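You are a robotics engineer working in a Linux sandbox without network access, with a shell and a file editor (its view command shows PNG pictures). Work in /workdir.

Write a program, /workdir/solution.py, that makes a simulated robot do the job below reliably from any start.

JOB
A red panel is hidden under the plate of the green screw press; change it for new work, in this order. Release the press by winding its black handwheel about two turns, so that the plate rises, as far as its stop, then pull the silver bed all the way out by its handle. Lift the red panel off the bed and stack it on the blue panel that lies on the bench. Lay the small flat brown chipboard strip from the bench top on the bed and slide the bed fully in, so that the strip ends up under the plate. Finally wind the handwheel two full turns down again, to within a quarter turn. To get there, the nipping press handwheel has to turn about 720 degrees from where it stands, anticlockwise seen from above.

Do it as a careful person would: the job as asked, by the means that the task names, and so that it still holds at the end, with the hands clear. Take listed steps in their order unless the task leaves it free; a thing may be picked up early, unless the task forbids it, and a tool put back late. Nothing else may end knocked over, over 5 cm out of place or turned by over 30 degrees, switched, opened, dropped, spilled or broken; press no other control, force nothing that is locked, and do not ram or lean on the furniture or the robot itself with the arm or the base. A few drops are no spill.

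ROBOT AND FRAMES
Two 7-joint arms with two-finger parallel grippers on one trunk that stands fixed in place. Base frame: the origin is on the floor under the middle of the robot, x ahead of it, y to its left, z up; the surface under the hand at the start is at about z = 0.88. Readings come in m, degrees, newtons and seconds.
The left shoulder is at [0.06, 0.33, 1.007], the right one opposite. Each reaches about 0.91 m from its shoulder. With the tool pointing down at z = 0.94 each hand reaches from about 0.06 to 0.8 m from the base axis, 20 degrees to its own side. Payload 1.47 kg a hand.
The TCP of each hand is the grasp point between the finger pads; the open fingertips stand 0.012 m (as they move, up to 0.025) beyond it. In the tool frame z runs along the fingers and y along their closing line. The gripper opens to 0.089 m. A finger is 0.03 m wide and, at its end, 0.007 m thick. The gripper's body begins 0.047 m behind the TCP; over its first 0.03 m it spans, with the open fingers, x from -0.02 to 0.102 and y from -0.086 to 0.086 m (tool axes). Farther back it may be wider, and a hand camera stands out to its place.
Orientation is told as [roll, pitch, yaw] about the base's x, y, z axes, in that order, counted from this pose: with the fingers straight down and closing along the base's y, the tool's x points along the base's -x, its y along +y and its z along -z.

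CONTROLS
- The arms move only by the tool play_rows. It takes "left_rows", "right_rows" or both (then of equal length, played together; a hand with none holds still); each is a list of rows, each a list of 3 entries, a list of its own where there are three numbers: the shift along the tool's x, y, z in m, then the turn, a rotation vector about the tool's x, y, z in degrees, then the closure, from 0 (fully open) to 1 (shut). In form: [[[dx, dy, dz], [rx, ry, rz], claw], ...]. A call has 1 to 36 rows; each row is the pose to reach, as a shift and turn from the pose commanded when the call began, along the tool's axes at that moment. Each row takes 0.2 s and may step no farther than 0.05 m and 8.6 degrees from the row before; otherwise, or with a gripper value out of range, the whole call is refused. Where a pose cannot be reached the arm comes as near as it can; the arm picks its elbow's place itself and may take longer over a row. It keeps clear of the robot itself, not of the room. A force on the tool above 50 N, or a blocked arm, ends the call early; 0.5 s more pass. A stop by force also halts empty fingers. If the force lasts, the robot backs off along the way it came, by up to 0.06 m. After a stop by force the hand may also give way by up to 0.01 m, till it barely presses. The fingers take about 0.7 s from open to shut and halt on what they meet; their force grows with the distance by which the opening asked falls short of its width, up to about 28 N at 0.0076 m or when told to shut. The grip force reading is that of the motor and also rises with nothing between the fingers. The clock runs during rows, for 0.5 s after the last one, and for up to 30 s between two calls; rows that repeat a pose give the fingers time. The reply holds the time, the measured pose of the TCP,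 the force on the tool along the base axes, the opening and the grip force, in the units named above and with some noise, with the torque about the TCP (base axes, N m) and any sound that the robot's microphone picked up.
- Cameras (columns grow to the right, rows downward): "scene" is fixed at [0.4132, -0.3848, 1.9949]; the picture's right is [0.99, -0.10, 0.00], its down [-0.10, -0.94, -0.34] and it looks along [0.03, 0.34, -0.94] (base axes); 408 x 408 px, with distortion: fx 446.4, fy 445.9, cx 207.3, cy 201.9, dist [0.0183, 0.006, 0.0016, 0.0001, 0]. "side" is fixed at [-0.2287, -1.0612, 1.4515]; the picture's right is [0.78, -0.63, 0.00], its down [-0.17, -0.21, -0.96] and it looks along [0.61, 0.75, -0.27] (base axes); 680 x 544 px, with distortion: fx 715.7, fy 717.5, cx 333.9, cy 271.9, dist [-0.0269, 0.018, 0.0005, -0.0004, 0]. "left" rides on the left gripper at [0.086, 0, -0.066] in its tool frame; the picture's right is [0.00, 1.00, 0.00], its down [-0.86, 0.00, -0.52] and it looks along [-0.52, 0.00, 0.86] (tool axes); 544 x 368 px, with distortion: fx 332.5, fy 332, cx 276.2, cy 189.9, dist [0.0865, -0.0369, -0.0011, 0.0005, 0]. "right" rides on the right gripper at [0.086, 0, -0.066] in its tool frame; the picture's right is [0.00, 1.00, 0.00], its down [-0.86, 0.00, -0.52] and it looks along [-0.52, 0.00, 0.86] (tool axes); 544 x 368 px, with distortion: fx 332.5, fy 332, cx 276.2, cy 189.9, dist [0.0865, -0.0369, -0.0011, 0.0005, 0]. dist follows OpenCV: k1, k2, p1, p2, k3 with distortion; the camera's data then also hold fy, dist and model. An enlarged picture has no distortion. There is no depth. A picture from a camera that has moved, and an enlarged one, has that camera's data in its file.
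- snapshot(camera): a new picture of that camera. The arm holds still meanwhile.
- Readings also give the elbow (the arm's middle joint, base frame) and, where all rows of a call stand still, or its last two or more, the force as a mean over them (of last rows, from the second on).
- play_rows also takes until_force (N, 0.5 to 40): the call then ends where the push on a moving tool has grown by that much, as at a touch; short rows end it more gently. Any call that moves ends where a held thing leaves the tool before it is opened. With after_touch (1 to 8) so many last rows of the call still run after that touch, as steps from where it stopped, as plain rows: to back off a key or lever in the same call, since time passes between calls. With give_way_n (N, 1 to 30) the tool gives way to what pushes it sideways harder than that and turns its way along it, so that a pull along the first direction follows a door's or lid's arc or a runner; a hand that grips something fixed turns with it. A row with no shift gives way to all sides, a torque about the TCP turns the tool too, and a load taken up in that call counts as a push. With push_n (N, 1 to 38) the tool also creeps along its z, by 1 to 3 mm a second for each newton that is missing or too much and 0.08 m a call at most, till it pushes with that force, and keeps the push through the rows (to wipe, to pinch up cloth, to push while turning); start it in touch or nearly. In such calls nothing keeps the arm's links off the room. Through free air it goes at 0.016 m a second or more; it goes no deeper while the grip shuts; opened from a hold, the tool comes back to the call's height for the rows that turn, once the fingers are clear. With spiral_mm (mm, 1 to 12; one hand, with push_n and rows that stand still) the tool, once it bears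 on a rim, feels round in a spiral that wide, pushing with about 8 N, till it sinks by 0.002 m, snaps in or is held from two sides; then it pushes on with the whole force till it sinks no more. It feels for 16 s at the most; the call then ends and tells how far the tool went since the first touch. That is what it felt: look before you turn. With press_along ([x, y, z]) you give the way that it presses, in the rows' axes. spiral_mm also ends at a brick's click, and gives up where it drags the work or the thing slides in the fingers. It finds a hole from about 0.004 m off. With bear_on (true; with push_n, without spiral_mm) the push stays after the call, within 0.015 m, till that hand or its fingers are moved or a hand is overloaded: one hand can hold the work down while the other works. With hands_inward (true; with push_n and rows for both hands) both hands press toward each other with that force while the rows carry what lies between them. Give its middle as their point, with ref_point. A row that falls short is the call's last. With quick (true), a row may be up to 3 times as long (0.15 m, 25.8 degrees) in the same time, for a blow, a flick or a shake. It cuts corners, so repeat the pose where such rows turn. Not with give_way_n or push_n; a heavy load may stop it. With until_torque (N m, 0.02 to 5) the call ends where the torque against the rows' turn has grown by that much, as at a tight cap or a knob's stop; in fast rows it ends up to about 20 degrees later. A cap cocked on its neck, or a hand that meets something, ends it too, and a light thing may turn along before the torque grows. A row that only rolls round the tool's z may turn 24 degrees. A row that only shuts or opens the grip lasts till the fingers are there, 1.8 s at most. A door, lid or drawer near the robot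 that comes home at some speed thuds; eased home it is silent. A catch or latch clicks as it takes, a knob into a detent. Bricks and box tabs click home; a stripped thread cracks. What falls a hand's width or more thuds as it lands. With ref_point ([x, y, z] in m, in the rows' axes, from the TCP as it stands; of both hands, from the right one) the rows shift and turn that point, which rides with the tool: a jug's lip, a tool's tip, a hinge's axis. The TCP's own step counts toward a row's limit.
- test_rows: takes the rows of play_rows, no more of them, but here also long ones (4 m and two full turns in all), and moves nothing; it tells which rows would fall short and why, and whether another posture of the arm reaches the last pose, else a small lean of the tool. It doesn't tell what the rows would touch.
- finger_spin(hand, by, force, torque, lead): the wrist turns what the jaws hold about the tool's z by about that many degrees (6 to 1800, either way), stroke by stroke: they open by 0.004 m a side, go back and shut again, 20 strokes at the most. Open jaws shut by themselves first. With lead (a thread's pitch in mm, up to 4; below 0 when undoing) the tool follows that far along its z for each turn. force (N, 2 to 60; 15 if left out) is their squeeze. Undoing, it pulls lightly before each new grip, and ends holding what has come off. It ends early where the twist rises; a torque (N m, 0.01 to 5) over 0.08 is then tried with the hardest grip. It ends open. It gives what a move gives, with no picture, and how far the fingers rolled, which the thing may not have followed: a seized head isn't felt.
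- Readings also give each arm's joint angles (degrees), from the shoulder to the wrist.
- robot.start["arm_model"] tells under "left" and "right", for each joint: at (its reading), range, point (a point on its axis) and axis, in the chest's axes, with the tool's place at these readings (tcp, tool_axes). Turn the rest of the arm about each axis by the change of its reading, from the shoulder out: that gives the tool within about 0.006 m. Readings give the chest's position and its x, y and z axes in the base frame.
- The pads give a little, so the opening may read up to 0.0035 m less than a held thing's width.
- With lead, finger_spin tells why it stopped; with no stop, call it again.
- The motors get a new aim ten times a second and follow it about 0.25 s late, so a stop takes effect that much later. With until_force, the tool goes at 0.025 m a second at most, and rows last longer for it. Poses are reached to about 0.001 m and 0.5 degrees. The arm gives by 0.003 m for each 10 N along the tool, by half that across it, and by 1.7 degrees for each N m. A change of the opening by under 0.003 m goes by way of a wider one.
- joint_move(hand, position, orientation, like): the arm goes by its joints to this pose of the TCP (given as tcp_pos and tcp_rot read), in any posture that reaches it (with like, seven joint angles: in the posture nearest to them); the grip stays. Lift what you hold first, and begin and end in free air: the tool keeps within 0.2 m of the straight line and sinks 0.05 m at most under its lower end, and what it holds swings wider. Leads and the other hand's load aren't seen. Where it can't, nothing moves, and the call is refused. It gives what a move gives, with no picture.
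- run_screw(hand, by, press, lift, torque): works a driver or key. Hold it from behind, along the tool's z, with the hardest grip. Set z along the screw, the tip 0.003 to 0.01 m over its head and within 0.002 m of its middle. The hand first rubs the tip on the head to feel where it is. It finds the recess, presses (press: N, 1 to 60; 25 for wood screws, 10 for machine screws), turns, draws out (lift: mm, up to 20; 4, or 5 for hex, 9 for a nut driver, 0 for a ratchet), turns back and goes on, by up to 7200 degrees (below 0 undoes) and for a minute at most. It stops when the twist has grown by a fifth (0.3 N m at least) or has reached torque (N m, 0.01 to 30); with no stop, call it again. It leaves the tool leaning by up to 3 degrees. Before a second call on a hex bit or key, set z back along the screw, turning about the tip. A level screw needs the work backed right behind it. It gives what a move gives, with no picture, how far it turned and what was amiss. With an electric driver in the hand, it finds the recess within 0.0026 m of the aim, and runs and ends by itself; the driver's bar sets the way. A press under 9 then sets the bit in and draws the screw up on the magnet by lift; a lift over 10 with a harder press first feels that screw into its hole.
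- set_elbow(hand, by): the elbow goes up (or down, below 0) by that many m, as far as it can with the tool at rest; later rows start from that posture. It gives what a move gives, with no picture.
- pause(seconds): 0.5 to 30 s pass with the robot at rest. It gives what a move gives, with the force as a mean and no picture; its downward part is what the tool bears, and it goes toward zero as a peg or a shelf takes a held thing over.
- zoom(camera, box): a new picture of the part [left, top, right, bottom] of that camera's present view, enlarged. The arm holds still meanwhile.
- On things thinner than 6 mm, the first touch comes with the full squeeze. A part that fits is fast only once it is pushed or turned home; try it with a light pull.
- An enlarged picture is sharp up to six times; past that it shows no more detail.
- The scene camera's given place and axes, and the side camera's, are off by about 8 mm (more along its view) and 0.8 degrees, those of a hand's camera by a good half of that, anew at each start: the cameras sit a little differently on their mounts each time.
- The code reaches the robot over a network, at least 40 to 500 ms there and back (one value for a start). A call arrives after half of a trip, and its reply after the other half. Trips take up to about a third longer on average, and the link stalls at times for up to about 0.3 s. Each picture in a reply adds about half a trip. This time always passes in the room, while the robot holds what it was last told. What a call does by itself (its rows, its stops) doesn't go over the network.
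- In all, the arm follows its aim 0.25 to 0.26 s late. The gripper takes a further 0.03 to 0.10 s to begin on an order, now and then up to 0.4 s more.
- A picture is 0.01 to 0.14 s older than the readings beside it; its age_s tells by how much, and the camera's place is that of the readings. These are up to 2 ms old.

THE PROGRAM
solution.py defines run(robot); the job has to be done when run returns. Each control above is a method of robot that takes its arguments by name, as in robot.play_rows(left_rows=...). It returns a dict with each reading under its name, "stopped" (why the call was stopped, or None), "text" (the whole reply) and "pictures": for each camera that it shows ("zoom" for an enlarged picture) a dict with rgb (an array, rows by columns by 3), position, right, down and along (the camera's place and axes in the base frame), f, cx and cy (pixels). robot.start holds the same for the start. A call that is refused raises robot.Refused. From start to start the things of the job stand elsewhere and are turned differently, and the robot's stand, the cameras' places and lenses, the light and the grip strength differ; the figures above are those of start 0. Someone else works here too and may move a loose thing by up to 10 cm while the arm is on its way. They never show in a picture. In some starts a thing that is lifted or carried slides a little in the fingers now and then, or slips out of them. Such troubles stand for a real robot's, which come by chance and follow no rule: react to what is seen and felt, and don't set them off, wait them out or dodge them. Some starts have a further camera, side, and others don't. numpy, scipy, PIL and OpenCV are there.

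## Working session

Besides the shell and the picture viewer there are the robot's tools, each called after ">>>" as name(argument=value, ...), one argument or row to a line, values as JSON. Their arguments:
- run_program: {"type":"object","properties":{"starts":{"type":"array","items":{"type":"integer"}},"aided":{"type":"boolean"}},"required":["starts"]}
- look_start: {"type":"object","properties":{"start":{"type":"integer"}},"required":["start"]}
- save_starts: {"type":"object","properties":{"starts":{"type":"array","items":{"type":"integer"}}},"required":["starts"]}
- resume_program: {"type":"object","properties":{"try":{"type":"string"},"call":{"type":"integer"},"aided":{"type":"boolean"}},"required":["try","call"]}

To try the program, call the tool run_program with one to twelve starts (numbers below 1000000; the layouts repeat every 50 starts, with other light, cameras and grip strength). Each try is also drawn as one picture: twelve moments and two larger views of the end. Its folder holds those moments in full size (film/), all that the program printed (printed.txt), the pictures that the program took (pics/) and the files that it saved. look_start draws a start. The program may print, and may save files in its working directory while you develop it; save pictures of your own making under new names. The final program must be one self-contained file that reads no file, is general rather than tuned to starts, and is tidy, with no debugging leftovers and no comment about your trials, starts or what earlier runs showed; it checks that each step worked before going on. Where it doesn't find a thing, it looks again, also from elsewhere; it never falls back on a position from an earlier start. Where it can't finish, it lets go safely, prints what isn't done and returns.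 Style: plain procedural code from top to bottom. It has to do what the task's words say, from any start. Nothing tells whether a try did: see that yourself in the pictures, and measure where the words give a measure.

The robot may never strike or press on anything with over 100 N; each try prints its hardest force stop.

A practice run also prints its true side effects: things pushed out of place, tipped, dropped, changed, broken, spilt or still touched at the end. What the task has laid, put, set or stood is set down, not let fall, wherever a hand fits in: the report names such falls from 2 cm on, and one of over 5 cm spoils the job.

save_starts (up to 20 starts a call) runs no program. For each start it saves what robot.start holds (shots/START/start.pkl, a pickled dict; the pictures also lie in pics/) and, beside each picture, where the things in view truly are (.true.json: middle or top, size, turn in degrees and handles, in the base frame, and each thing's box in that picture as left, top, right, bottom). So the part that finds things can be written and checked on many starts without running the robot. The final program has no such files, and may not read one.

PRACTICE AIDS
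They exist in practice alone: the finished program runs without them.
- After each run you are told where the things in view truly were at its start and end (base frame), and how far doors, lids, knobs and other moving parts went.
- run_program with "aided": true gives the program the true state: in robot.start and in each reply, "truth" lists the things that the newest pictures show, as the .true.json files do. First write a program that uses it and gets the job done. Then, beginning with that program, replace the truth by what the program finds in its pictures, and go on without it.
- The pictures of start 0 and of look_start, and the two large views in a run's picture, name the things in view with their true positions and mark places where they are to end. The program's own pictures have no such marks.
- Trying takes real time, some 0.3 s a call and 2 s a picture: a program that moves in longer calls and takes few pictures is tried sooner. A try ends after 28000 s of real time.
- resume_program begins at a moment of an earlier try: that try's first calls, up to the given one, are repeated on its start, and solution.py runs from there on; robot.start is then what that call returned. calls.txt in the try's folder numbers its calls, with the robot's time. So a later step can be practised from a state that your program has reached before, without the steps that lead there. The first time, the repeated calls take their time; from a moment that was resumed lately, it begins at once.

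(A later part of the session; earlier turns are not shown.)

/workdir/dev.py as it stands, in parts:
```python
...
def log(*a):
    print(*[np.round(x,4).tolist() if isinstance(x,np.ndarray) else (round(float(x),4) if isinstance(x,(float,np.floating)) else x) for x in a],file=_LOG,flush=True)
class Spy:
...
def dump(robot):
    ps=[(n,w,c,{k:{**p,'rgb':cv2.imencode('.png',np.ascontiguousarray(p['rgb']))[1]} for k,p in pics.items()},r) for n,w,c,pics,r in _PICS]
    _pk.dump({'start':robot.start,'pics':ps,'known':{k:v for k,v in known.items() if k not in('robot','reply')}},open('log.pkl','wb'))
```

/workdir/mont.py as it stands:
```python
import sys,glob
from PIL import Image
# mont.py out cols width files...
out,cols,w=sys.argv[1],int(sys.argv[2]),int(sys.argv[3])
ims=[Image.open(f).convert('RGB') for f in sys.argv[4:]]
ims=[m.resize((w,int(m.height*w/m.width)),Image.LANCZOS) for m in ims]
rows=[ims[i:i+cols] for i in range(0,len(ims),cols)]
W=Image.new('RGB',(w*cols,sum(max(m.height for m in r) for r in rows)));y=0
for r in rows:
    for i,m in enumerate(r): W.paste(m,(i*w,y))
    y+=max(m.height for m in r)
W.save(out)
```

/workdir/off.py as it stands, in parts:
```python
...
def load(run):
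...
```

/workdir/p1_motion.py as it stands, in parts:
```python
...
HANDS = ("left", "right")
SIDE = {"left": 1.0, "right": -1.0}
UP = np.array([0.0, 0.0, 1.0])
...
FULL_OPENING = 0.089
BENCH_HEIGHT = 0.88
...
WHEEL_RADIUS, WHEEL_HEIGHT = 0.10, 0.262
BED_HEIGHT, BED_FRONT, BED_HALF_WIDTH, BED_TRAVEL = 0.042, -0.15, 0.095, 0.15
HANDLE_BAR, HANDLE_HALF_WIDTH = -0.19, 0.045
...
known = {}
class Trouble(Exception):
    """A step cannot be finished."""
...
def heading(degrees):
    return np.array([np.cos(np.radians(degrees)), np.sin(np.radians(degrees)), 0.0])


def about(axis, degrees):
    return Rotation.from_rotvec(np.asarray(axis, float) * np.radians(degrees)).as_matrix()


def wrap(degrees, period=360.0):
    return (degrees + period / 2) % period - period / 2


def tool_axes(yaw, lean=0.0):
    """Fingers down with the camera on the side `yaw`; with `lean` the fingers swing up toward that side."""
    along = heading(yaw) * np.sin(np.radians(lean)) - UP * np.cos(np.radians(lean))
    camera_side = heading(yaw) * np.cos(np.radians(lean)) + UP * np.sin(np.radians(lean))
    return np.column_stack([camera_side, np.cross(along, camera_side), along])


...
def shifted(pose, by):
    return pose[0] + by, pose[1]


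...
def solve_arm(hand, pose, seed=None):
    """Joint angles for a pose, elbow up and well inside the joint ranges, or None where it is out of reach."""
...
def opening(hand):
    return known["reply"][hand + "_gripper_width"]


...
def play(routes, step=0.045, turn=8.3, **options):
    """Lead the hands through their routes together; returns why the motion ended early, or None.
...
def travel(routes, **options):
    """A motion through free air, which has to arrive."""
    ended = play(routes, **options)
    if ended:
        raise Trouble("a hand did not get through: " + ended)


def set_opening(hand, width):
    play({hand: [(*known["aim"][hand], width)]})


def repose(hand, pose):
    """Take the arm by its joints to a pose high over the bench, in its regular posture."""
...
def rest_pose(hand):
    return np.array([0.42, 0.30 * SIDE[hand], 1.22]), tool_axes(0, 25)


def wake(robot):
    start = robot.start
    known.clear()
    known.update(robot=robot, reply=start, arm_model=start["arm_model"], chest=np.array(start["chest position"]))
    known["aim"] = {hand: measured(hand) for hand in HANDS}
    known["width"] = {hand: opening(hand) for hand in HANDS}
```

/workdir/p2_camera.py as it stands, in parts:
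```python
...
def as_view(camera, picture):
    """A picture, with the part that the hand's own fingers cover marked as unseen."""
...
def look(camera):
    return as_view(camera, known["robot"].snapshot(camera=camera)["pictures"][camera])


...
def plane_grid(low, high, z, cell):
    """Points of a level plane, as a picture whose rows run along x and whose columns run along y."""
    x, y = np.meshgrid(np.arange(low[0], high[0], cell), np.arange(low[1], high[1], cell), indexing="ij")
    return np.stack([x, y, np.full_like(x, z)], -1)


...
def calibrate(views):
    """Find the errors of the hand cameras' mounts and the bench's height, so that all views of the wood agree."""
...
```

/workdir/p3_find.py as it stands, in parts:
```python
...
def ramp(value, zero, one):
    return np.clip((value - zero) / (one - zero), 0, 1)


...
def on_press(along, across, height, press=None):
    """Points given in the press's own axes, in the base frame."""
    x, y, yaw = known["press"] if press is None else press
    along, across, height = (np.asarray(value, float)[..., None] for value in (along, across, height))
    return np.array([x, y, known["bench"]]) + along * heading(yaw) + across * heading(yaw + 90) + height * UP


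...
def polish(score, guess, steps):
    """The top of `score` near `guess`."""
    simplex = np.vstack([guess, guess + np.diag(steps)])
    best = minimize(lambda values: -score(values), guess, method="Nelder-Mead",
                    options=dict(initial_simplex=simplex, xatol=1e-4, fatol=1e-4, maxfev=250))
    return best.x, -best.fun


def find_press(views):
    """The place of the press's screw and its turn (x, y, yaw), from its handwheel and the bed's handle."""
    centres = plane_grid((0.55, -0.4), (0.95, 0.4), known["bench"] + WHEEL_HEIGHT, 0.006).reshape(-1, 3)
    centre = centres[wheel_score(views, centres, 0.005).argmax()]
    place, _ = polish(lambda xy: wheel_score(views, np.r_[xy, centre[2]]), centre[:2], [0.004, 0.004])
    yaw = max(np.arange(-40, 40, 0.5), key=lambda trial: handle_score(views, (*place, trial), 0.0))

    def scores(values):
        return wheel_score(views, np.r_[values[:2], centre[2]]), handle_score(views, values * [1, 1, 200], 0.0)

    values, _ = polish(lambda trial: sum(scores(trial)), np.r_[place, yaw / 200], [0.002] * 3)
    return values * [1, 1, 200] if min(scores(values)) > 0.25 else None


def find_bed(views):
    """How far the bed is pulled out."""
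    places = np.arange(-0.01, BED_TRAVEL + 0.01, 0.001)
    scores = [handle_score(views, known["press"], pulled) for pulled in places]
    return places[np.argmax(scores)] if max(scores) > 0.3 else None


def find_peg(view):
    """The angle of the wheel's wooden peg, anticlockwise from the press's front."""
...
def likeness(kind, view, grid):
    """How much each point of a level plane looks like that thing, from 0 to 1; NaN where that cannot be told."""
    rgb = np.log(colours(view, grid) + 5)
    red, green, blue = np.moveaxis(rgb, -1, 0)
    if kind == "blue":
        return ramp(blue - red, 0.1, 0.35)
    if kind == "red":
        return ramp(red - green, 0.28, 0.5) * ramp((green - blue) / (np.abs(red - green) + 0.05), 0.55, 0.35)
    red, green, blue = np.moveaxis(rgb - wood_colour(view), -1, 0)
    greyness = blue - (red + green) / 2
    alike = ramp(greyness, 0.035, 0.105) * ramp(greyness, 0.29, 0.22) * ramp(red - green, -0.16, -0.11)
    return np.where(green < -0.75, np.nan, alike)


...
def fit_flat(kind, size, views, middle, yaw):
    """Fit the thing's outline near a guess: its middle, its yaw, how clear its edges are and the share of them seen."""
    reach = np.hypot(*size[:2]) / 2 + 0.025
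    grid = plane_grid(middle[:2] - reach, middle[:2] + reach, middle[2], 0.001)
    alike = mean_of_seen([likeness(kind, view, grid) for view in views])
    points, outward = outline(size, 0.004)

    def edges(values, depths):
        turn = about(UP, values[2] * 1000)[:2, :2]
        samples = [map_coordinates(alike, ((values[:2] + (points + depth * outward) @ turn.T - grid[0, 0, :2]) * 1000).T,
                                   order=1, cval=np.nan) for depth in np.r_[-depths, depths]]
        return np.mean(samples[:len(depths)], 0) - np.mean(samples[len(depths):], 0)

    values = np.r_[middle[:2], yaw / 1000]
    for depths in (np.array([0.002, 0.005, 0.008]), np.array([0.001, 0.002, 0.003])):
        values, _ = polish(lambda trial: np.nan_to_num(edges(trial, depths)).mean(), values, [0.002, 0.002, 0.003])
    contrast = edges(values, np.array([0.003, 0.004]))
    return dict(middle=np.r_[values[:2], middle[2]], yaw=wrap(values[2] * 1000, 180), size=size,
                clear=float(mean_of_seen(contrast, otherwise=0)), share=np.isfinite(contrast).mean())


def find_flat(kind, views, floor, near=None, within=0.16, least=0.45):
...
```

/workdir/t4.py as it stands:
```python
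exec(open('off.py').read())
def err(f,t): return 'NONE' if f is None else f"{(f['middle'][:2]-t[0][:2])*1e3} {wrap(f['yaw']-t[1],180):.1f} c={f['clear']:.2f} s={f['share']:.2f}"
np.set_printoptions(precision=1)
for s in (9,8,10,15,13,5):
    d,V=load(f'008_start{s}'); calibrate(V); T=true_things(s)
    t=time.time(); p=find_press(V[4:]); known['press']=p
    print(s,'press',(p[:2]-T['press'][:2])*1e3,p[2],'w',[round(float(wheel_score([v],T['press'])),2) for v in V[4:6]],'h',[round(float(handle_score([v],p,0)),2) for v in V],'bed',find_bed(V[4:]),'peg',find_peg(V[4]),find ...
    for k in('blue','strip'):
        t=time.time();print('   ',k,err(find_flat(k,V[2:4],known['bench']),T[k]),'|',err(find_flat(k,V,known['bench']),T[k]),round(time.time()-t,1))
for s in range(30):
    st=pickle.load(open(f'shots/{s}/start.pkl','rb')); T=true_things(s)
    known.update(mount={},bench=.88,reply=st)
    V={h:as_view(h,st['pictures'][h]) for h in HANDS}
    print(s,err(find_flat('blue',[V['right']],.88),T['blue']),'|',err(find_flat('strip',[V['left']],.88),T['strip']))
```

View /workdir/v/a.png

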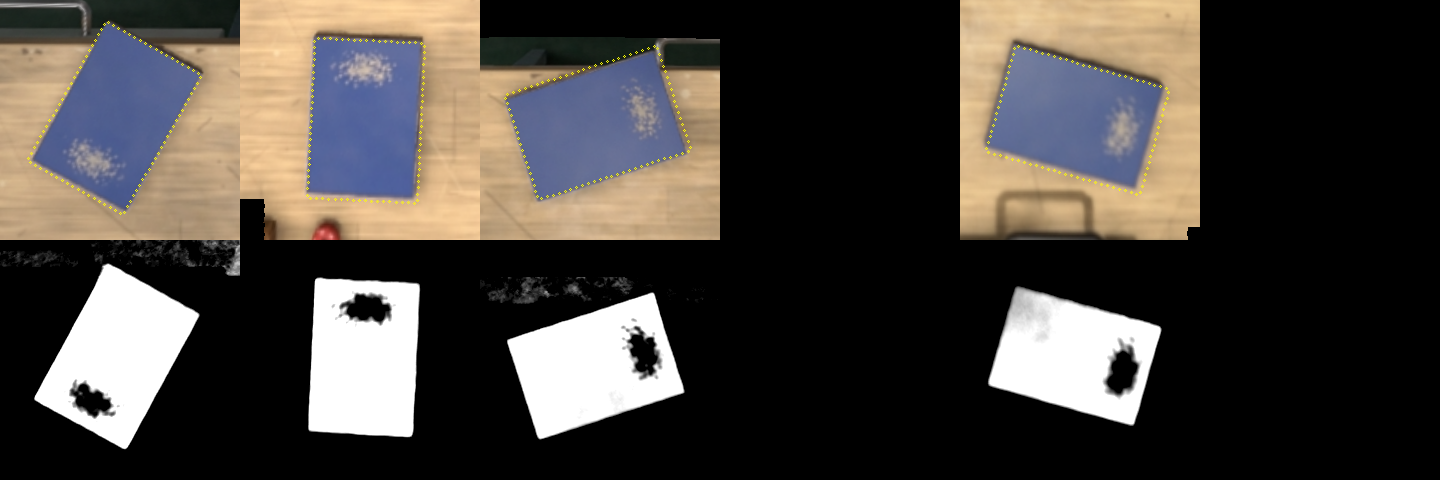

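```bash
cd /workdir; python3 - <<'E'
s=open('p3_find.py').read()
s=s.replace('ramp(blue - red, 0.1, 0.35)','ramp(blue - red, 0.06, 0.26)')
a=s.index('    def edges(values, depths)'); b=s.index('    contrast = edges')
s=s[:a]+'''    def edges(values, depths):
        """The step in likeness across the outline; `values` are x, y, yaw / 1000 and the blur that widens it."""
        turn = about(UP, values[2] * 1000)[:2, :2]
        samples = []
        for depth in np.r_[-depths, depths] + values[3]:
            cells = (values[:2] + (points + depth * outward) @ turn.T - grid[0, 0, :2]) * 1000
            samples.append(map_coordinates(alike, cells.T, order=1, cval=np.nan))
        return np.mean(samples[:len(depths)], 0) - np.mean(samples[len(depths):], 0)

    values = np.r_[middle[:2], yaw / 1000, 0.0]
    for depths in (np.array([0.002, 0.005, 0.008]), np.array([0.001, 0.002, 0.003])):
        values, _ = polish(lambda trial: np.nan_to_num(edges(trial, depths)).mean() - (trial[3] / (0.1 * size[1])) ** 2,
                           values, [0.002, 0.002, 0.003, -0.001])
'''+s[b:]
s=s.replace('''    centres = plane_grid((0.55, -0.4), (0.95, 0.4), known["bench"] + WHEEL_HEIGHT, 0.006).reshape(-1, 3)
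''','''    centres = plane_grid((0.55, -0.4), (0.95, 0.4), known["bench"] + WHEEL_HEIGHT, 0.007).reshape(-1, 3)
''')
open('p3_find.py','w').write(s)
s=open('p1_motion.py').read()
s=s.replace('''    known["width"] = {hand: opening(hand) for hand in HANDS}
''','''    known["width"] = {hand: opening(hand) for hand in HANDS}
    known["mount"] = {hand: np.zeros(6) for hand in HANDS}
    known["bench"] = BENCH_HEIGHT
''')
open('p1_motion.py','w').write(s)
E
python3 t4.py | cut -c1-110 | sed -n '2,3p;5,6p;19,27p'
cat > p4_press.py <<'E'

# ---------------------------------------------------------------- first look

def rest(hands=HANDS):
    """Raise the hands straight up and take them to their resting places, open."""
    routes = {}
    for hand in hands:
        position, axes = known["aim"][hand]
        routes[hand] = [(np.r_[position[:2], max(position[2], known["bench"] + 0.12)], axes),
                        (*rest_pose(hand), FULL_OPENING)]
    travel(routes)
    for hand in hands:
        regular = solve_arm(hand, rest_pose(hand))
        if np.abs(regular - known["reply"][hand + "_joint angles"]).max() > 45:
            repose(hand, rest_pose(hand))


def survey():
    """Look over the bench with both hand cameras, calibrate them, and find the press."""
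    pictures = known["robot"].start["pictures"]
    views = [as_view(hand, pictures[hand]) for hand in HANDS if hand in pictures]
    for hand in HANDS:
        repose(hand, rest_pose(hand))
    views += [look(hand) for hand in HANDS]
    first_of_press = len(views)
    for sideways, turned in ((0.0, 0), (0.07, 10), (-0.07, -10)):
        for (x, y, z), yaw, lean in (((0.53, 0.17, 1.31), 12, 62), ((0.46, 0.17, 1.11), 15, 45)):
            travel({hand: [(np.array([x, y * SIDE[hand] + sideways, z]), tool_axes(turned - yaw * SIDE[hand], lean),
                            FULL_OPENING)] for hand in HANDS})
            views += [look(hand) for hand in HANDS]
        if calibrate(views) >= 60:
            known["press"] = find_press(views[first_of_press:])
            if known["press"] is not None:
                return views
    raise Trouble("the press was not found")


# ---------------------------------------------------------------- the handwheel

def rim_pose(angle, clear=0.0):
    """The right hand, level, with the rim between its fingers at this angle from the front, or `clear` outside it."""
    radius = WHEEL_RADIUS + 0.002 + clear
    position = on_press(-radius * np.cos(np.radians(angle)), -radius * np.sin(np.radians(angle)), WHEEL_HEIGHT)
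    yaw = known["press"][2] + 25 + 0.4 * angle
    return position, np.column_stack([heading(yaw + 90), UP, heading(yaw)])


def watch_pose(aside=0.0):
    return on_press(-0.26, 0.16 + aside, 0.43), tool_axes(known["press"][2] - 27 - 150 * aside, 62)


def read_wheel():
    """Bring the count of how far the wheel has been turned up to date, from where its peg is seen."""
    for aside in (0.0, 0.05, -0.05):
        if np.linalg.norm(known["aim"]["left"][0] - watch_pose(aside)[0]) > 0.01:
            travel({"left": [(*watch_pose(aside), FULL_OPENING)]})
        peg = find_peg(look("left"))
        if peg is not None:
            known["wound"] = known.get("wound", 0.0) + wrap(peg - known.get("peg", peg))
            known["peg"] = peg
            return
    raise Trouble("the handwheel's peg is not to be seen")


def off_rim():
    """The route by which the right hand opens and draws straight out from the wheel, and the angle it is at."""
    position, axes = known["aim"]["right"]
    offset = (position - on_press(0, 0, WHEEL_HEIGHT)) * [1, 1, 0]
    angle = wrap(np.degrees(np.arctan2(-offset[1], -offset[0])) - known["press"][2])
    if np.linalg.norm(offset) > WHEEL_RADIUS + 0.045:
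        return [], angle
    return [(position, axes, 0.045), (rim_pose(angle, 0.055)[0], axes)], angle


def take_rim(angle):
    route, now = off_rim()
    route += [rim_pose(part, 0.055) for part in np.linspace(now, angle, int(abs(angle - now) / 15) + 2)[1:]]
    route += [rim_pose(angle, 0.025), rim_pose(angle, 0.008), rim_pose(angle), (*rim_pose(angle), 0.012)]
    return play({"right": route}) is None and 0.012 < opening("right") < 0.024


def feel_for_stop(degrees):
    """Turn the held wheel slowly on, anticlockwise; True where it is held up twice in a row at the same place."""
    centre = on_press(0, 0, WHEEL_HEIGHT)
    while degrees > 2:
        position, axes = known["aim"]["right"]
        turns = [about(UP, part) for part in np.arange(2.0, degrees + 0.1, 2.0)]
        ended = play({"right": [(centre + turn @ (position - centre), turn @ axes) for turn in turns]}, until_force=11)
        gone = np.degrees(np.linalg.norm(known["aim"]["right"][0] - position) / WHEEL_RADIUS)
        if not ended or "force" not in ended:
            return False
        if gone < 2.5:
            return True
        degrees -= gone
    return False


def wind(degrees, to_stop):
    """Turn the wheel by its rim, stroke by stroke, by `degrees` anticlockwise, and on to its stop if asked."""
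    way = np.sign(degrees)
    first, last = (-36, 46)[::int(way)]
    travel({"left": [(*watch_pose(), FULL_OPENING)], "right": [(*shifted(rim_pose(15, 0.12), 0.05 * UP), 0.045)]})
    read_wheel()
    goal = known["wound"] + degrees
    at_stop, idle = False, 0
    while not (at_stop if to_stop else abs(goal - known["wound"]) < 8 or way * (goal - known["wound"]) < 0):
        before = known["wound"]
        remaining = way * (goal - before)
        if idle == 4 or remaining < -120:
            raise Trouble("the handwheel does not turn as it should")
        start = first
        if abs(wrap(known["peg"] - start)) < 33:
            start = known["peg"] + 33 * way
        span = float(np.clip(remaining - 10 * to_stop, 0, way * (last - start)))
        if take_rim(start):
            angles = start + way * np.linspace(0, span, int(span / 12) + 2)[1:]
            ended = play({"right": [rim_pose(angle) for angle in angles]}) if span > 0 else None
            room = way * (last - start) - span
            if to_stop and not ended and room > 6:
                at_stop = feel_for_stop(min(room, 36))
        read_wheel()
        at_stop = at_stop and way * (goal - known["wound"]) < 45
        idle = idle + 1 if way * (known["wound"] - before) < 4 else 0
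    route, angle = off_rim()
    travel({"right": route + [shifted(rim_pose(angle, 0.12), 0.05 * UP)]})
    read_wheel()
    if abs(goal - known["wound"]) > (120 if to_stop else 30):
        raise Trouble("the handwheel did not stay where it was turned to")
    rest()


# ---------------------------------------------------------------- the bed

def handle_pose(pulled):
    """A hand from above with the bar of the bed's handle between its fingers."""
    yaw = known["press"][2]
    axes = about(heading(yaw + 90), -12) @ tool_axes(yaw + 90)
    return on_press(HANDLE_BAR - pulled, 0, BED_HEIGHT) - 0.009 * axes[:, 2], axes


def read_bed(hand="right"):
    """See how far the bed is out, from over its handle."""
    for aside in (0.0, 0.05, -0.05):
        position, axes = handle_pose(known.get("pulled", 0.0))
        travel({hand: [(position + [-0.04, aside, 0.14], axes, 0.07)]})
        pulled = find_bed([look(hand)])
        if pulled is not None:
            known["pulled"] = pulled
            return pulled
    raise Trouble("the bed's handle is not to be seen")


def slide_bed(goal, hand="right"):
    """Slide the bed by its handle till it is `goal` out; at either end it is eased against its stop."""
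    to_stop = goal in (0.0, BED_TRAVEL)
    for _ in range(4):
        pulled = read_bed(hand)
        way = np.sign(goal - pulled) if not to_stop else (1 if goal else -1)
        travel({hand: [(*shifted(handle_pose(pulled), 0.03 * UP), 0.032)]})
        arrived = False
        if not play({hand: [handle_pose(pulled)]}, step=0.005, until_force=8):
            set_opening(hand, 0.0)
            if 0.005 < opening(hand) < 0.016:
                near = goal - way * 0.01 * to_stop
                arrived = way * (near - pulled) <= 0 or not play({hand: [handle_pose(near)]}, step=0.015)
                if arrived and to_stop:
                    arrived = bool(play({hand: [handle_pose(goal + way * 0.012)]}, step=0.002, until_force=14))
        position, axes = known["aim"][hand]
        known["pulled"] = (handle_pose(0)[0] - position) @ heading(known["press"][2])
        travel({hand: [(position, axes, 0.032), (position + 0.04 * UP, axes)]})
        if abs(read_bed(hand) - goal) < 0.005 and arrived:
            return
    raise Trouble("the bed does not slide to where it should")

E
cat > e.py <<'E'
def run(robot):
    robot=Spy(robot); wake(robot)
    try:
        survey(); log('press',known['press'],known['bench'])
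        wind(720,True); log('wound',known['wound'])
        slide_bed(BED_TRAVEL); log('bed',known['pulled'])
        rest()
        travel({h:[(on_press(-.2,.13*SIDE[h],.2),tool_axes(0,15))] for h in HANDS})
        for h in HANDS: look(h)
    finally: dump(robot)
E
cat > build.sh <<'E'
cat p[0-9]_*.py dev.py e.py > solution.py; python3 -m py_compile solution.py; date
E
sed -i 's/_PICS.append((s.n,who,kw\[.camera.\],r\[.pictures.\],{k:v for k,v in r.items() if k not in(.pictures.,.text.)}))/_PICS.append((s.n,who,kw["camera"],r["pictures"],{"truth":r.get("truth",[]),"w":{h:opening(h) for h in HANDS}}))\n                for t in r.get("truth",[]):\n                    if "handwheel" in t["name"] and "wheel" in who: log("    true wheel",t["now"],"known before",known.get("wound"))/' dev.py; sh build.sh
```

```text
    blue [ 0.8 -0. ] -0.2 c=1.00 s=0.75 | [ 0.5 -0.2] 0.1 c=0.99 s=1.00 1.6
    strip [ 1.3 -0.5] -0.1 c=1.00 s=1.00 | [ 1.4 -0.4] -0.1 c=0.98 s=1.00 4.5
    blue [0.9 0.4] -0.4 c=0.99 s=1.00 | [0.5 0.4] -0.3 c=0.98 s=1.00 1.7
    strip [-1.4  4.5] 0.5 c=0.74 s=0.73 | [ 1.2 -0.2] 1.4 c=0.73 s=0.98 4.4
0 [-3.8 -3.7] 0.5 c=0.97 s=1.00 | [-7.9 -0.3] -0.7 c=0.98 s=1.00
1 [-6.9  0.1] 0.5 c=0.97 s=1.00 | [ 5.5 -1.3] 0.5 c=0.91 s=1.00
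2 [-3.   3.5] 0.2 c=0.95 s=1.00 | [ 0.  -5.4] 0.4 c=0.99 s=1.00
3 [-7.7  2.6] 0.1 c=0.99 s=1.00 | [-0.9  9.1] 0.5 c=0.87 s=0.88
4 [3.  1.2] 0.2 c=0.97 s=1.00 | [1.3 1.6] -0.5 c=0.88 s=1.00
5 [ 0.1 -3.5] 0.3 c=1.00 s=1.00 | [-4.6 -3.7] 0.0 c=1.00 s=1.00
6 [ 5.7 -4.7] -0.1 c=0.96 s=1.00 | [-1.3 -2.5] 0.7 c=0.90 s=1.00
7 [-9.2 -1.2] 0.2 c=0.96 s=1.00 | [ 3.9 -6.6] 0.2 c=0.96 s=1.00
8 [ 8.5 -7.2] -0.1 c=1.00 s=1.00 | [ 11.6 -15.3] 0.8 c=0.93 s=0.60
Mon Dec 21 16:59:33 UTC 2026
```

>>> run_program(
  starts=[9],
  aided=true,
)

```text
start 9: the program crashed; ended at 41 s after 22 calls; force stops 0; side effects: press screw is still touched; picture: runs/009_start9/film.png
truly, at the start (base frame, m): nipping press handwheel middle [0.783, 0.07, 1.146], turned to 719.6 degrees (shut 0.0, open 1080.0); nipping press bed middle [0.757, 0.07, 0.917], slid to 0.0 (shut 0.0, open 0.15); paper-faced lid panel middle [0.795, 0.07, 0.927], turned -90.0 degrees; paper-faced lid panel middle [0.371, 0.107, 0.885], turned 136.0 degrees; chipboard offcut middle [0.428, 0.332, 0.882], turned 68.0 degrees
truly, at the end (base frame, m): nipping press handwheel middle [0.806, 0.063, 1.146], turned to 572.2 degrees (shut 0.0, open 1080.0); nipping press bed middle [0.757, 0.07, 0.917], slid to 0.0 (shut 0.0, open 0.15); paper-faced lid panel middle [0.795, 0.07, 0.927], turned -90.0 degrees; paper-faced lid panel middle [0.371, 0.107, 0.885], turned 136.0 degrees; chipboard offcut middle [0.428, 0.332, 0.882], turned 68.0 degrees; nipping press platen middle [0.795, 0.07, 0.958], slid to 0.0143 (shut 0.0, open 0.027); starch paste tub middle [0.86, -0.17, 0.895], turned -90.0 degrees; foil press lever middle [0.83, 0.383, 1.26], turned to -0.0 degrees (shut 0.0, open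 60.0); desk lamp plug middle [1.086, -0.04, 1.08], turned -90.0 degrees; paste brush middle [0.73, -0.285, 0.888], turned 0.0 degrees; foil press switch middle [0.733, 0.435, 1.108], turned to -8.0 degrees (shut -8.0, open 8.0); paper-faced lid panel middle [0.744, 0.29, 0.885], turned 0.0 degrees; desk lamp cord middle [1.059, -0.054, 0.934]; desk lamp middle [1.01, -0.312, 1.108], turned 0.0 degrees; brush pot middle [0.92, 0.3, 0.929], turned -90.0 degrees; foil press dial middle [0.728, 0.512, 1.108], turned to -60.0 degrees (shut -60.0, open 60.0)
truly, parts that move: nipping press handwheel turns from 0 (shut) to 1080 (open) degrees: 719.6 at the start, 572.2 to 719.6 on the way, 572.2 at the end; nipping press bed slides from 0 (shut) to 150 (open) mm: 0 at the start, 0 to 0 on the way, 0 at the end; foil press switch turns from -8 (shut) to 8 (open) degrees: -8 at the start, -8 to -8 on the way, -8 at the end; foil press dial turns from -60 (shut) to 60 (open) degrees: -60 at the start, -60 to -60 on the way, -60 at the end; foil press lever turns from 0 (shut) to 60 (open) degrees: -0 at the start, -0 to -0 on the way, -0 at the end; panels drawer slides from 0 (shut) to 340 (open) mm: 0 at the start, 0 to 0 on the way, 0 at the end; nipping press platen slides from 0 (shut) to 27 (open) mm: 18 at the start, 14.3 to 18 on the way, 14.3 at the end; tape drawer slides from 0 (shut) to 340 (open) mm: 0 at the start, 0 to 0 on the way, 0 at the end
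Traceback (most recent call last):
  File "solution.py", line 723, in run
    wind(720,True); log('wound',known['wound'])
    ~~~~^^^^^^^^^^
  File "solution.py", line 634, in wind
    read_wheel()
    ~~~~~~~~~~^^
  File "solution.py", line 575, in read_wheel
    raise Trouble("the handwheel's peg is not to be seen")
<run_path>.Trouble: the handwheel's peg is not to be seen
```

```bash
cd /workdir; d=$(ls -d runs/* | tail -1); grep -v 'snapshot' $d/log.txt | cut -c1-200 | awk 'NR<14 || NR>30'
```

```text
1 t=3.6 survey>repose joint_move {'hand': 'left'} | l n=0 p=[0.4203,0.3001,1.2197] F=[0.2,0.4,0.3] w=0.089 g=0.2 q=[5,-36,0,116,-2,75,6]
2 t=7.2 survey>repose joint_move {'hand': 'right'} | r n=0 p=[0.4202,-0.2997,1.2202] F=[-0.6,0.2,0.0] w=0.0885 g=0.0 q=[5,-36,0,116,-2,75,6]
5 t=9.6 survey   | l n=5 p=[0.5301,0.1719,1.3092] F=[-0.1,-1.0,-0.6] w=0.089 g=0.1 q=[8,-30,9,120,-3,28,8] | r n=5 p=[0.5293,-0.1715,1.3113] F=[0.9,0.6,-0.4] w=0.0885 g=0.1 q=[8,-30,9,120,-3,27,9]
8 t=11.9 survey   | l n=5 p=[0.4612,0.1721,1.1111] F=[-0.5,-0.1,0.0] w=0.089 g=0.1 q=[13,-40,8,147,0,26,7] | r n=5 p=[0.4608,-0.1744,1.1111] F=[-0.7,-0.2,-0.4] w=0.0885 g=0.0 q=[13,-40,7,148,0,26,7]
press [0.7968, 0.0696, -0.028] 0.88
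11 t=23.1 wind   | l n=13 p=[0.5366,0.2296,1.3102] F=[0.3,0.6,-0.9] w=0.089 g=0.0 q=[30,-32,-17,120,9,31,-21] | r n=13 p=[0.5849,0.0129,1.1943] F=[-0.1,0.2,-0.2] w=0.0446 g=0.0 q=[-77,-45,81,124,-27,-
    true wheel 719.6 known before None
13 t=27.4 wind>take_rim   | r n=10 p=[0.7167,0.1304,1.142] F=[-1.3,2.3,0.2] w=0.018 g=19.3 q=[-96,-68,95,83,-4,-9,-17]
14 t=29.4 wind   | r n=7 p=[0.6972,0.031,1.1421] F=[-2.8,2.8,-0.4] w=0.0175 g=16.6 q=[-111,-55,103,97,-24,-57,-18]
    > stopped in row 7 (right hand): the held thing left the tool; the commanded pose is now the measured one
    true wheel 658.1 known before 0.0
16 t=34.4 wind>take_rim   | r n=12 p=[0.7123,0.1295,1.1418] F=[0.4,0.1,0.3] w=0.0178 g=23.1 q=[-96,-68,95,85,-3,-11,-19]
17 t=37.0 wind   | r n=7 p=[0.723,-0.0092,1.1421] F=[-10.1,-7.3,0.3] w=0.0176 g=16.5 q=[-128,-56,110,84,-30,-67,-14]
```

```bash
cd /workdir; d=$(ls -d runs/* | tail -1); python3 mont.py v/a.png 3 450 $(ls $d/pics/*_left.png | tail -4 | head -3); tail -8 $d/log.txt | cut -c1-150
```

```text
18 t=None wind>read_wheel>look snapshot {'camera': 'left'}
    true wheel 572.3 known before 58.0
19 t=38.5 wind>read_wheel   | l n=2 p=[0.5365,0.2788,1.3086] F=[0.3,-0.6,0.8] w=0.089 g=0.1 q=[38,-35,-29,117,15,38,-36]
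20 t=None wind>read_wheel>look snapshot {'camera': 'left'}
    true wheel 572.3 known before 58.0
21 t=40.2 wind>read_wheel   | l n=3 p=[0.5364,0.1838,1.3088] F=[-0.7,0.2,-0.6] w=0.089 g=0.0 q=[19,-29,-2,120,2,27,-4]
22 t=None wind>read_wheel>look snapshot {'camera': 'left'}
    true wheel 572.2 known before 58.0
```

View /workdir/v/a.png

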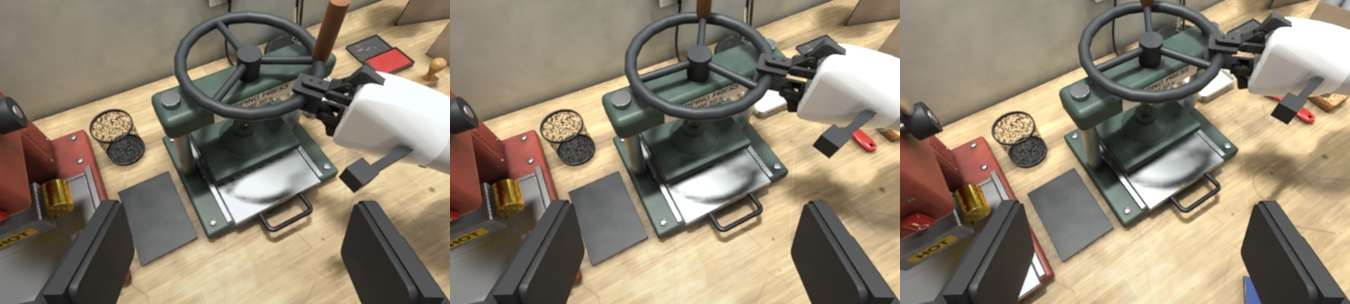

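```bash
cd /workdir; python3 - <<'E'
s=open('p4_press.py').read()
s=s.replace('return on_press(-0.26, 0.16 + aside, 0.43), tool_axes(known["press"][2] - 27 - 150 * aside, 62)','return on_press(-0.25, 0.16 + aside, 0.45), tool_axes(known["press"][2] - 31 - 150 * aside, 80)')
s=s.replace('''    travel({"left": [(*watch_pose(), FULL_OPENING)], "right": [(*shifted(rim_pose(15, 0.12), 0.05 * UP), 0.045)]})
''','''    rest()
    repose("right", wheel_standby())
    travel({"left": [(*watch_pose(), FULL_OPENING)], "right": [(*shifted(rim_pose(15, 0.1), 0.03 * UP), 0.045)]})
''')
s=s.replace('''    travel({"right": route + [shifted(rim_pose(angle, 0.12), 0.05 * UP)]})
''','''    travel({"right": route + [shifted(rim_pose(angle, 0.1), 0.03 * UP), wheel_standby()]})
''')
s=s.replace('''was turned to")
    rest()
''','''was turned to")
    repose("right", rest_pose("right"))
    rest()
''')
s=s.replace('''def watch_pose''','''def wheel_standby():
    return np.array([0.52, -0.17, known["bench"] + 0.35]), rim_pose(15)[1]


def watch_pose''')
open('p4_press.py','w').write(s)
s=open('dev.py').read()
s=s.replace("return r\n        return f","return r\n        return f")
s+='''
def resume(robot,run):
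    old=_pk.load(open(f'/workdir/runs/{run}/log.pkl','rb'))['known']
    robot.start['arm_model']=old['arm_model']
    wake(robot)
    known.update({k:v for k,v in old.items() if k not in('aim','width')})
'''
open('dev.py','w').write(s)
E
cat > t6.py <<'E'
exec(open('off.py').read())
np.set_printoptions(precision=0)
d,V=load('008_start9')
for p in ([.795,.12,0],[.795,.02,0],[.745,-.18,0]):
    known['press']=np.array(p)
    print(p,solve_arm('right',wheel_standby()),solve_arm('left',watch_pose()))
    for a in(-36,0,46): print('  ',a,solve_arm('right',rim_pose(a)))
    print('  h',solve_arm('right',handle_pose(0)),solve_arm('right',handle_pose(.15)))
E
python3 t6.py; sh build.sh
```

```text
[0.795, 0.12, 0] [-17. -21.  12. 144. -51. -50. -46.] [ 10. -32.  -8. 123.  67.  29. -74.]
   -36 [  50.   41.  -12.   65. -107.   32.   30.]
   0 [  45.   27.  -12.   81. -149.   20.   66.]
   46 [ 29.  38. -16.  87. -38. -45. -50.]
  h [ 42.  44.   1.  62.  -9.  65. -45.] [ 52.  21.   0.  98. -12.  54. -32.]
[0.795, 0.02, 0] [-17. -21.  12. 144. -51. -50. -46.] [ 32. -30. -10. 125.  50.   8. -56.]
   -36 [  46.   26.  -13.   85. -126.   30.   46.]
   0 None
   46 [ 16.  33. -11.  94. -49. -52. -48.]
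  h [ 34.  29.   1.  87.  -9.  55. -51.] [ 44.   7.   0. 117. -11.  48. -38.]
[0.745, -0.18, 0] [-17. -21.  12. 144. -51. -50. -46.] [ 22. -20.  10. 120. -40.   0.  43.]
   -36 [  26.   -0.   -5.  118. -158.   29.   71.]
   0 None
   46 [ -5.  27. -13. 102. -66. -71. -41.]
  h [ 17.   3.   1. 123.  -6.  43. -68.] [ 25. -24.   1. 149.  -7.  44. -59.]
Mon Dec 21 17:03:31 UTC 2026
```

>>> run_program(
  starts=[9],
  aided=true,
)

```text
start 9: the program ran to its end; ended at 149 s after 64 calls; force stops 1, the hardest at 50 N; side effects: panel red was dragged, not carried; picture: runs/010_start9/film.png
truly, at the start (base frame, m): nipping press handwheel middle [0.783, 0.07, 1.146], turned to 719.6 degrees (shut 0.0, open 1080.0); nipping press bed middle [0.757, 0.07, 0.917], slid to 0.0 (shut 0.0, open 0.15); paper-faced lid panel middle [0.795, 0.07, 0.927], turned -90.0 degrees; paper-faced lid panel middle [0.371, 0.107, 0.885], turned 136.0 degrees; chipboard offcut middle [0.428, 0.332, 0.882], turned 68.0 degrees
truly, at the end (base frame, m): nipping press handwheel middle [0.783, 0.07, 1.146], turned to 0.1 degrees (shut 0.0, open 1080.0); nipping press bed middle [0.607, 0.07, 0.917], slid to 0.15 (shut 0.0, open 0.15); paper-faced lid panel middle [0.645, 0.07, 0.927], turned -90.0 degrees; paper-faced lid panel middle [0.371, 0.107, 0.885], turned 136.0 degrees; chipboard offcut middle [0.428, 0.332, 0.882], turned 68.0 degrees; nipping press bed plate top [0.645, 0.07, 0.922], turned -90.0 degrees; nipping press platen middle [0.795, 0.07, 0.973], slid to 0.0 (shut 0.0, open 0.027); paper-faced lid panel middle [0.744, 0.29, 0.885], turned 0.0 degrees; foil press switch middle [0.733, 0.435, 1.108], turned to -8.0 degrees (shut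 -8.0, open 8.0); paste brush middle [0.73, -0.285, 0.888], turned 0.0 degrees; foil press dial middle [0.728, 0.512, 1.108], turned to -60.0 degrees (shut -60.0, open 60.0); starch paste tub middle [0.86, -0.17, 0.895], turned -90.0 degrees; foil press lever middle [0.83, 0.383, 1.26], turned to -0.0 degrees (shut 0.0, open 60.0); hot foil head middle [0.795, 0.474, 1.008], slid to -0.0 (shut 0.0, open 0.04); foil press bed middle [0.757, 0.48, 0.917], slid to 0.0 (shut 0.0, open 0.15); sanding block middle [0.67, -0.37, 0.895], turned 0.0 degrees
truly, parts that move: nipping press handwheel turns from 0 (shut) to 1080 (open) degrees: 719.6 at the start, 0 to 719.6 on the way, 0.1 at the end; nipping press bed slides from 0 (shut) to 150 (open) mm: 0 at the start, 0 to 150 on the way, 150 at the end; foil press switch turns from -8 (shut) to 8 (open) degrees: -8 at the start, -8 to -8 on the way, -8 at the end; foil press dial turns from -60 (shut) to 60 (open) degrees: -60 at the start, -60 to -60 on the way, -60 at the end; foil press lever turns from 0 (shut) to 60 (open) degrees: -0 at the start, -0 to -0 on the way, -0 at the end; panels drawer slides from 0 (shut) to 340 (open) mm: 0 at the start, 0 to 0 on the way, 0 at the end; nipping press platen slides from 0 (shut) to 27 (open) mm: 18 at the start, 0 to 18 on the way, 0 at the end; tape drawer slides from 0 (shut) to 340 (open) mm: 0 at the start, 0 to 0 on the way, 0 at the end
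```

```bash
cd /workdir; d=$(ls -d runs/* | tail -1); echo $d; grep -v 'snapshot' $d/log.txt | cut -c1-170 | awk 'NR>6'| sed 's/; the commanded pose.*//' | awk 'NR<14 || NR>26'
```

```text
runs/010_start9
12 t=24.8 wind>repose joint_move {'hand': 'right'} | r n=0 p=[0.5202,-0.1697,1.2299] F=[0.1,0.9,-0.3] w=0.0885 g=0.0 q=[69,-45,-46,129,-162,6,42]
13 t=27.4 wind   | l n=8 p=[0.5479,0.2316,1.3289] F=[0.6,0.4,0.5] w=0.089 g=0.0 q=[49,-38,-30,129,18,6,-37] | r n=8 p=[0.6024,0.0173,1.1723] F=[0.6,-0.5,-0.2] w=0.045 g=0
    true wheel 719.6 known before None
15 t=32.8 wind>take_rim   | r n=9 p=[0.7152,0.1282,1.1419] F=[0.3,0.5,0.7] w=0.018 g=20.0 q=[65,39,-41,73,-108,19,45]
16 t=36.9 wind   | r n=7 p=[0.7252,-0.004,1.142] F=[-6.7,-3.9,0.0] w=0.0176 g=15.4 q=[51,56,-69,83,-31,-66,-13]
    true wheel 636.5 known before 0.0
18 t=42.4 wind>take_rim   | r n=13 p=[0.7134,0.1298,1.1419] F=[-0.3,-0.6,1.4] w=0.018 g=23.0 q=[83,68,-83,85,1,-11,-24]
19 t=45.0 wind   | r n=7 p=[0.7219,-0.0041,1.1422] F=[-10.6,-5.8,0.0] w=0.0179 g=16.0 q=[51,53,-66,85,-32,-65,-17]
    true wheel 554.3 known before 81.0
21 t=50.7 wind>take_rim   | r n=13 p=[0.7137,0.1291,1.142] F=[0.6,-0.2,2.2] w=0.018 g=22.9 q=[83,68,-82,85,6,-11,-28]
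22 t=53.4 wind   | r n=7 p=[0.7244,-0.0079,1.1421] F=[-6.3,-6.0,3.3] w=0.0177 g=16.4 q=[49,50,-61,86,-34,-62,-21]
    true wheel 467.8 known before 165.0
24 t=59.8 wind>take_rim   | r n=13 p=[0.7126,0.1276,1.1418] F=[0.3,-0.9,2.6] w=0.0181 g=23.0 q=[83,68,-80,85,14,-11,-37]
37 t=92.9 wind   | r n=7 p=[0.7213,-0.0058,1.1419] F=[-8.7,-5.6,0.0] w=0.0177 g=16.3 q=[80,86,-104,104,168,70,-166]
    true wheel 116.7 known before 519.0
39 t=98.9 wind>take_rim   | r n=13 p=[0.711,0.1307,1.142] F=[0.8,0.8,2.3] w=0.0182 g=19.5 q=[82,75,-80,72,80,-4,-97]
40 t=101.5 wind   | r n=7 p=[0.7215,-0.0024,1.1421] F=[-7.9,-4.9,-0.5] w=0.0175 g=15.7 q=[23,35,-14,90,-44,-50,-47]
    true wheel 36.9 known before 612.0
42 t=106.9 wind>take_rim   | r n=11 p=[0.6949,0.0786,1.142] F=[0.5,0.8,1.2] w=0.0175 g=16.4 q=[53,34,-20,97,19,-39,-93]
43 t=108.2 wind   | r n=3 p=[0.6969,0.0326,1.1421] F=[-12.0,-2.2,3.1] w=0.0175 g=17.1 q=[32,28,-10,103,-18,-44,-71]
44 t=110.8 wind>feel_for_stop  {'until_force': 11} | r n=11 p=[0.7081,0.0162,1.142] F=[0.5,0.6,2.6] w=0.0175 g=16.8 q=[13,38,-2,83,-58,-50,-42]
    > stopped in row 10 (right hand): the force on the tool changed by as much as was asked
45 t=113.6 wind>feel_for_stop  {'until_force': 11} | r n=7 p=[0.7095,0.0161,1.142] F=[0.0,0.7,1.1] w=0.0175 g=16.7 q=[-33,77,87,92,-69,-2,-98]
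    > stopped in row 4 (right hand): the force on the tool changed by as much as was asked
    true wheel 0.1 known before 682.0
47 t=117.0 wind   | r n=10 p=[0.5203,-0.1708,1.2314] F=[-0.3,0.1,-0.9] w=0.0452 g=0.0 q=[-51,-26,38,140,-53,-60,-33]
    true wheel 0.1 known before 719.0
49 t=120.9 wind>repose joint_move {'hand': 'right'} | r n=0 p=[0.4192,-0.3,1.2199] F=[0.4,-0.7,-0.4] w=0.0452 g=0.0 q=[6,-37,0,116,-2,75,6]
50 t=123.5 wind>rest   | l n=9 p=[0.4231,0.3026,1.2202] F=[0.2,0.6,-0.4] w=0.089 g=0.1 q=[5,-36,0,116,-2,75,5] | r n=9 p=[0.4206,-0.3005,1.2211] F=[-0.4,-0.1,0.4] w=0.088
wound 719.0
51 t=127.2 slide_bed>read_bed   | r n=11 p=[0.5686,0.0685,1.0741] F=[-0.3,-0.1,-0.8] w=0.07 g=0.0 q=[29,29,17,63,-16,80,-44]
53 t=129.4 slide_bed   | r n=3 p=[0.6106,0.069,0.9592] F=[-0.7,0.4,-1.0] w=0.0317 g=0.1 q=[27,36,15,70,-18,65,-43]
54 t=132.1 slide_bed  {'until_force': 8} | r n=6 p=[0.6063,0.0702,0.931] F=[0.1,0.0,0.1] w=0.0317 g=0.0 q=[27,36,15,74,-19,61,-42]
55 t=133.3 slide_bed>set_opening   | r n=1 p=[0.6041,0.0706,0.9304] F=[-3.12,-1.51,0.4] w=0.0097 g=28.1 q=[27,36,15,75,-19,61,-42]
56 t=136.1 slide_bed   | r n=10 p=[0.4676,0.0703,0.9304] F=[2.8,2.5,-1.5] w=0.0097 g=28.0 q=[29,16,19,106,-17,51,-32]
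57 t=139.0 slide_bed  {'until_force': 14} | r n=11 p=[0.4537,0.0703,0.9306] F=[2.9,1.0,0.6] w=0.0097 g=28.1 q=[30,14,19,108,-18,51,-31]
    > stopped in row 11 (right hand): the force on the tool changed by as much as was asked
58 t=140.3 slide_bed   | r n=2 p=[0.4554,0.0703,0.9714] F=[-0.1,-0.4,0.2] w=0.0325 g=0.0 q=[29,12,20,104,-15,57,-33]
59 t=141.6 slide_bed>read_bed   | r n=3 p=[0.4135,0.068,1.072] F=[1.1,0.0,-0.1] w=0.0704 g=0.1 q=[30,4,22,97,-11,71,-33]
bed 0.15
61 t=145.3 rest   | l n=12 p=[0.4231,0.3022,1.2203] F=[-1.0,0.7,0.3] w=0.089 g=0.1 q=[5,-36,0,116,-2,75,5] | r n=12 p=[0.4172,-0.2994,1.2209] F=[0.3,0.5,0.2] w=0.0888 g=0
62 t=148.5    | l n=8 p=[0.5985,0.1989,1.0813] F=[-1.1,0.0,-0.2] w=0.089 g=0.1 q=[7,2,8,99,-5,63,17] | r n=8 p=[0.5929,-0.0639,1.0803] F=[0.3,-0.6,0.5] w=0.0888 g=0.0 q=[
```

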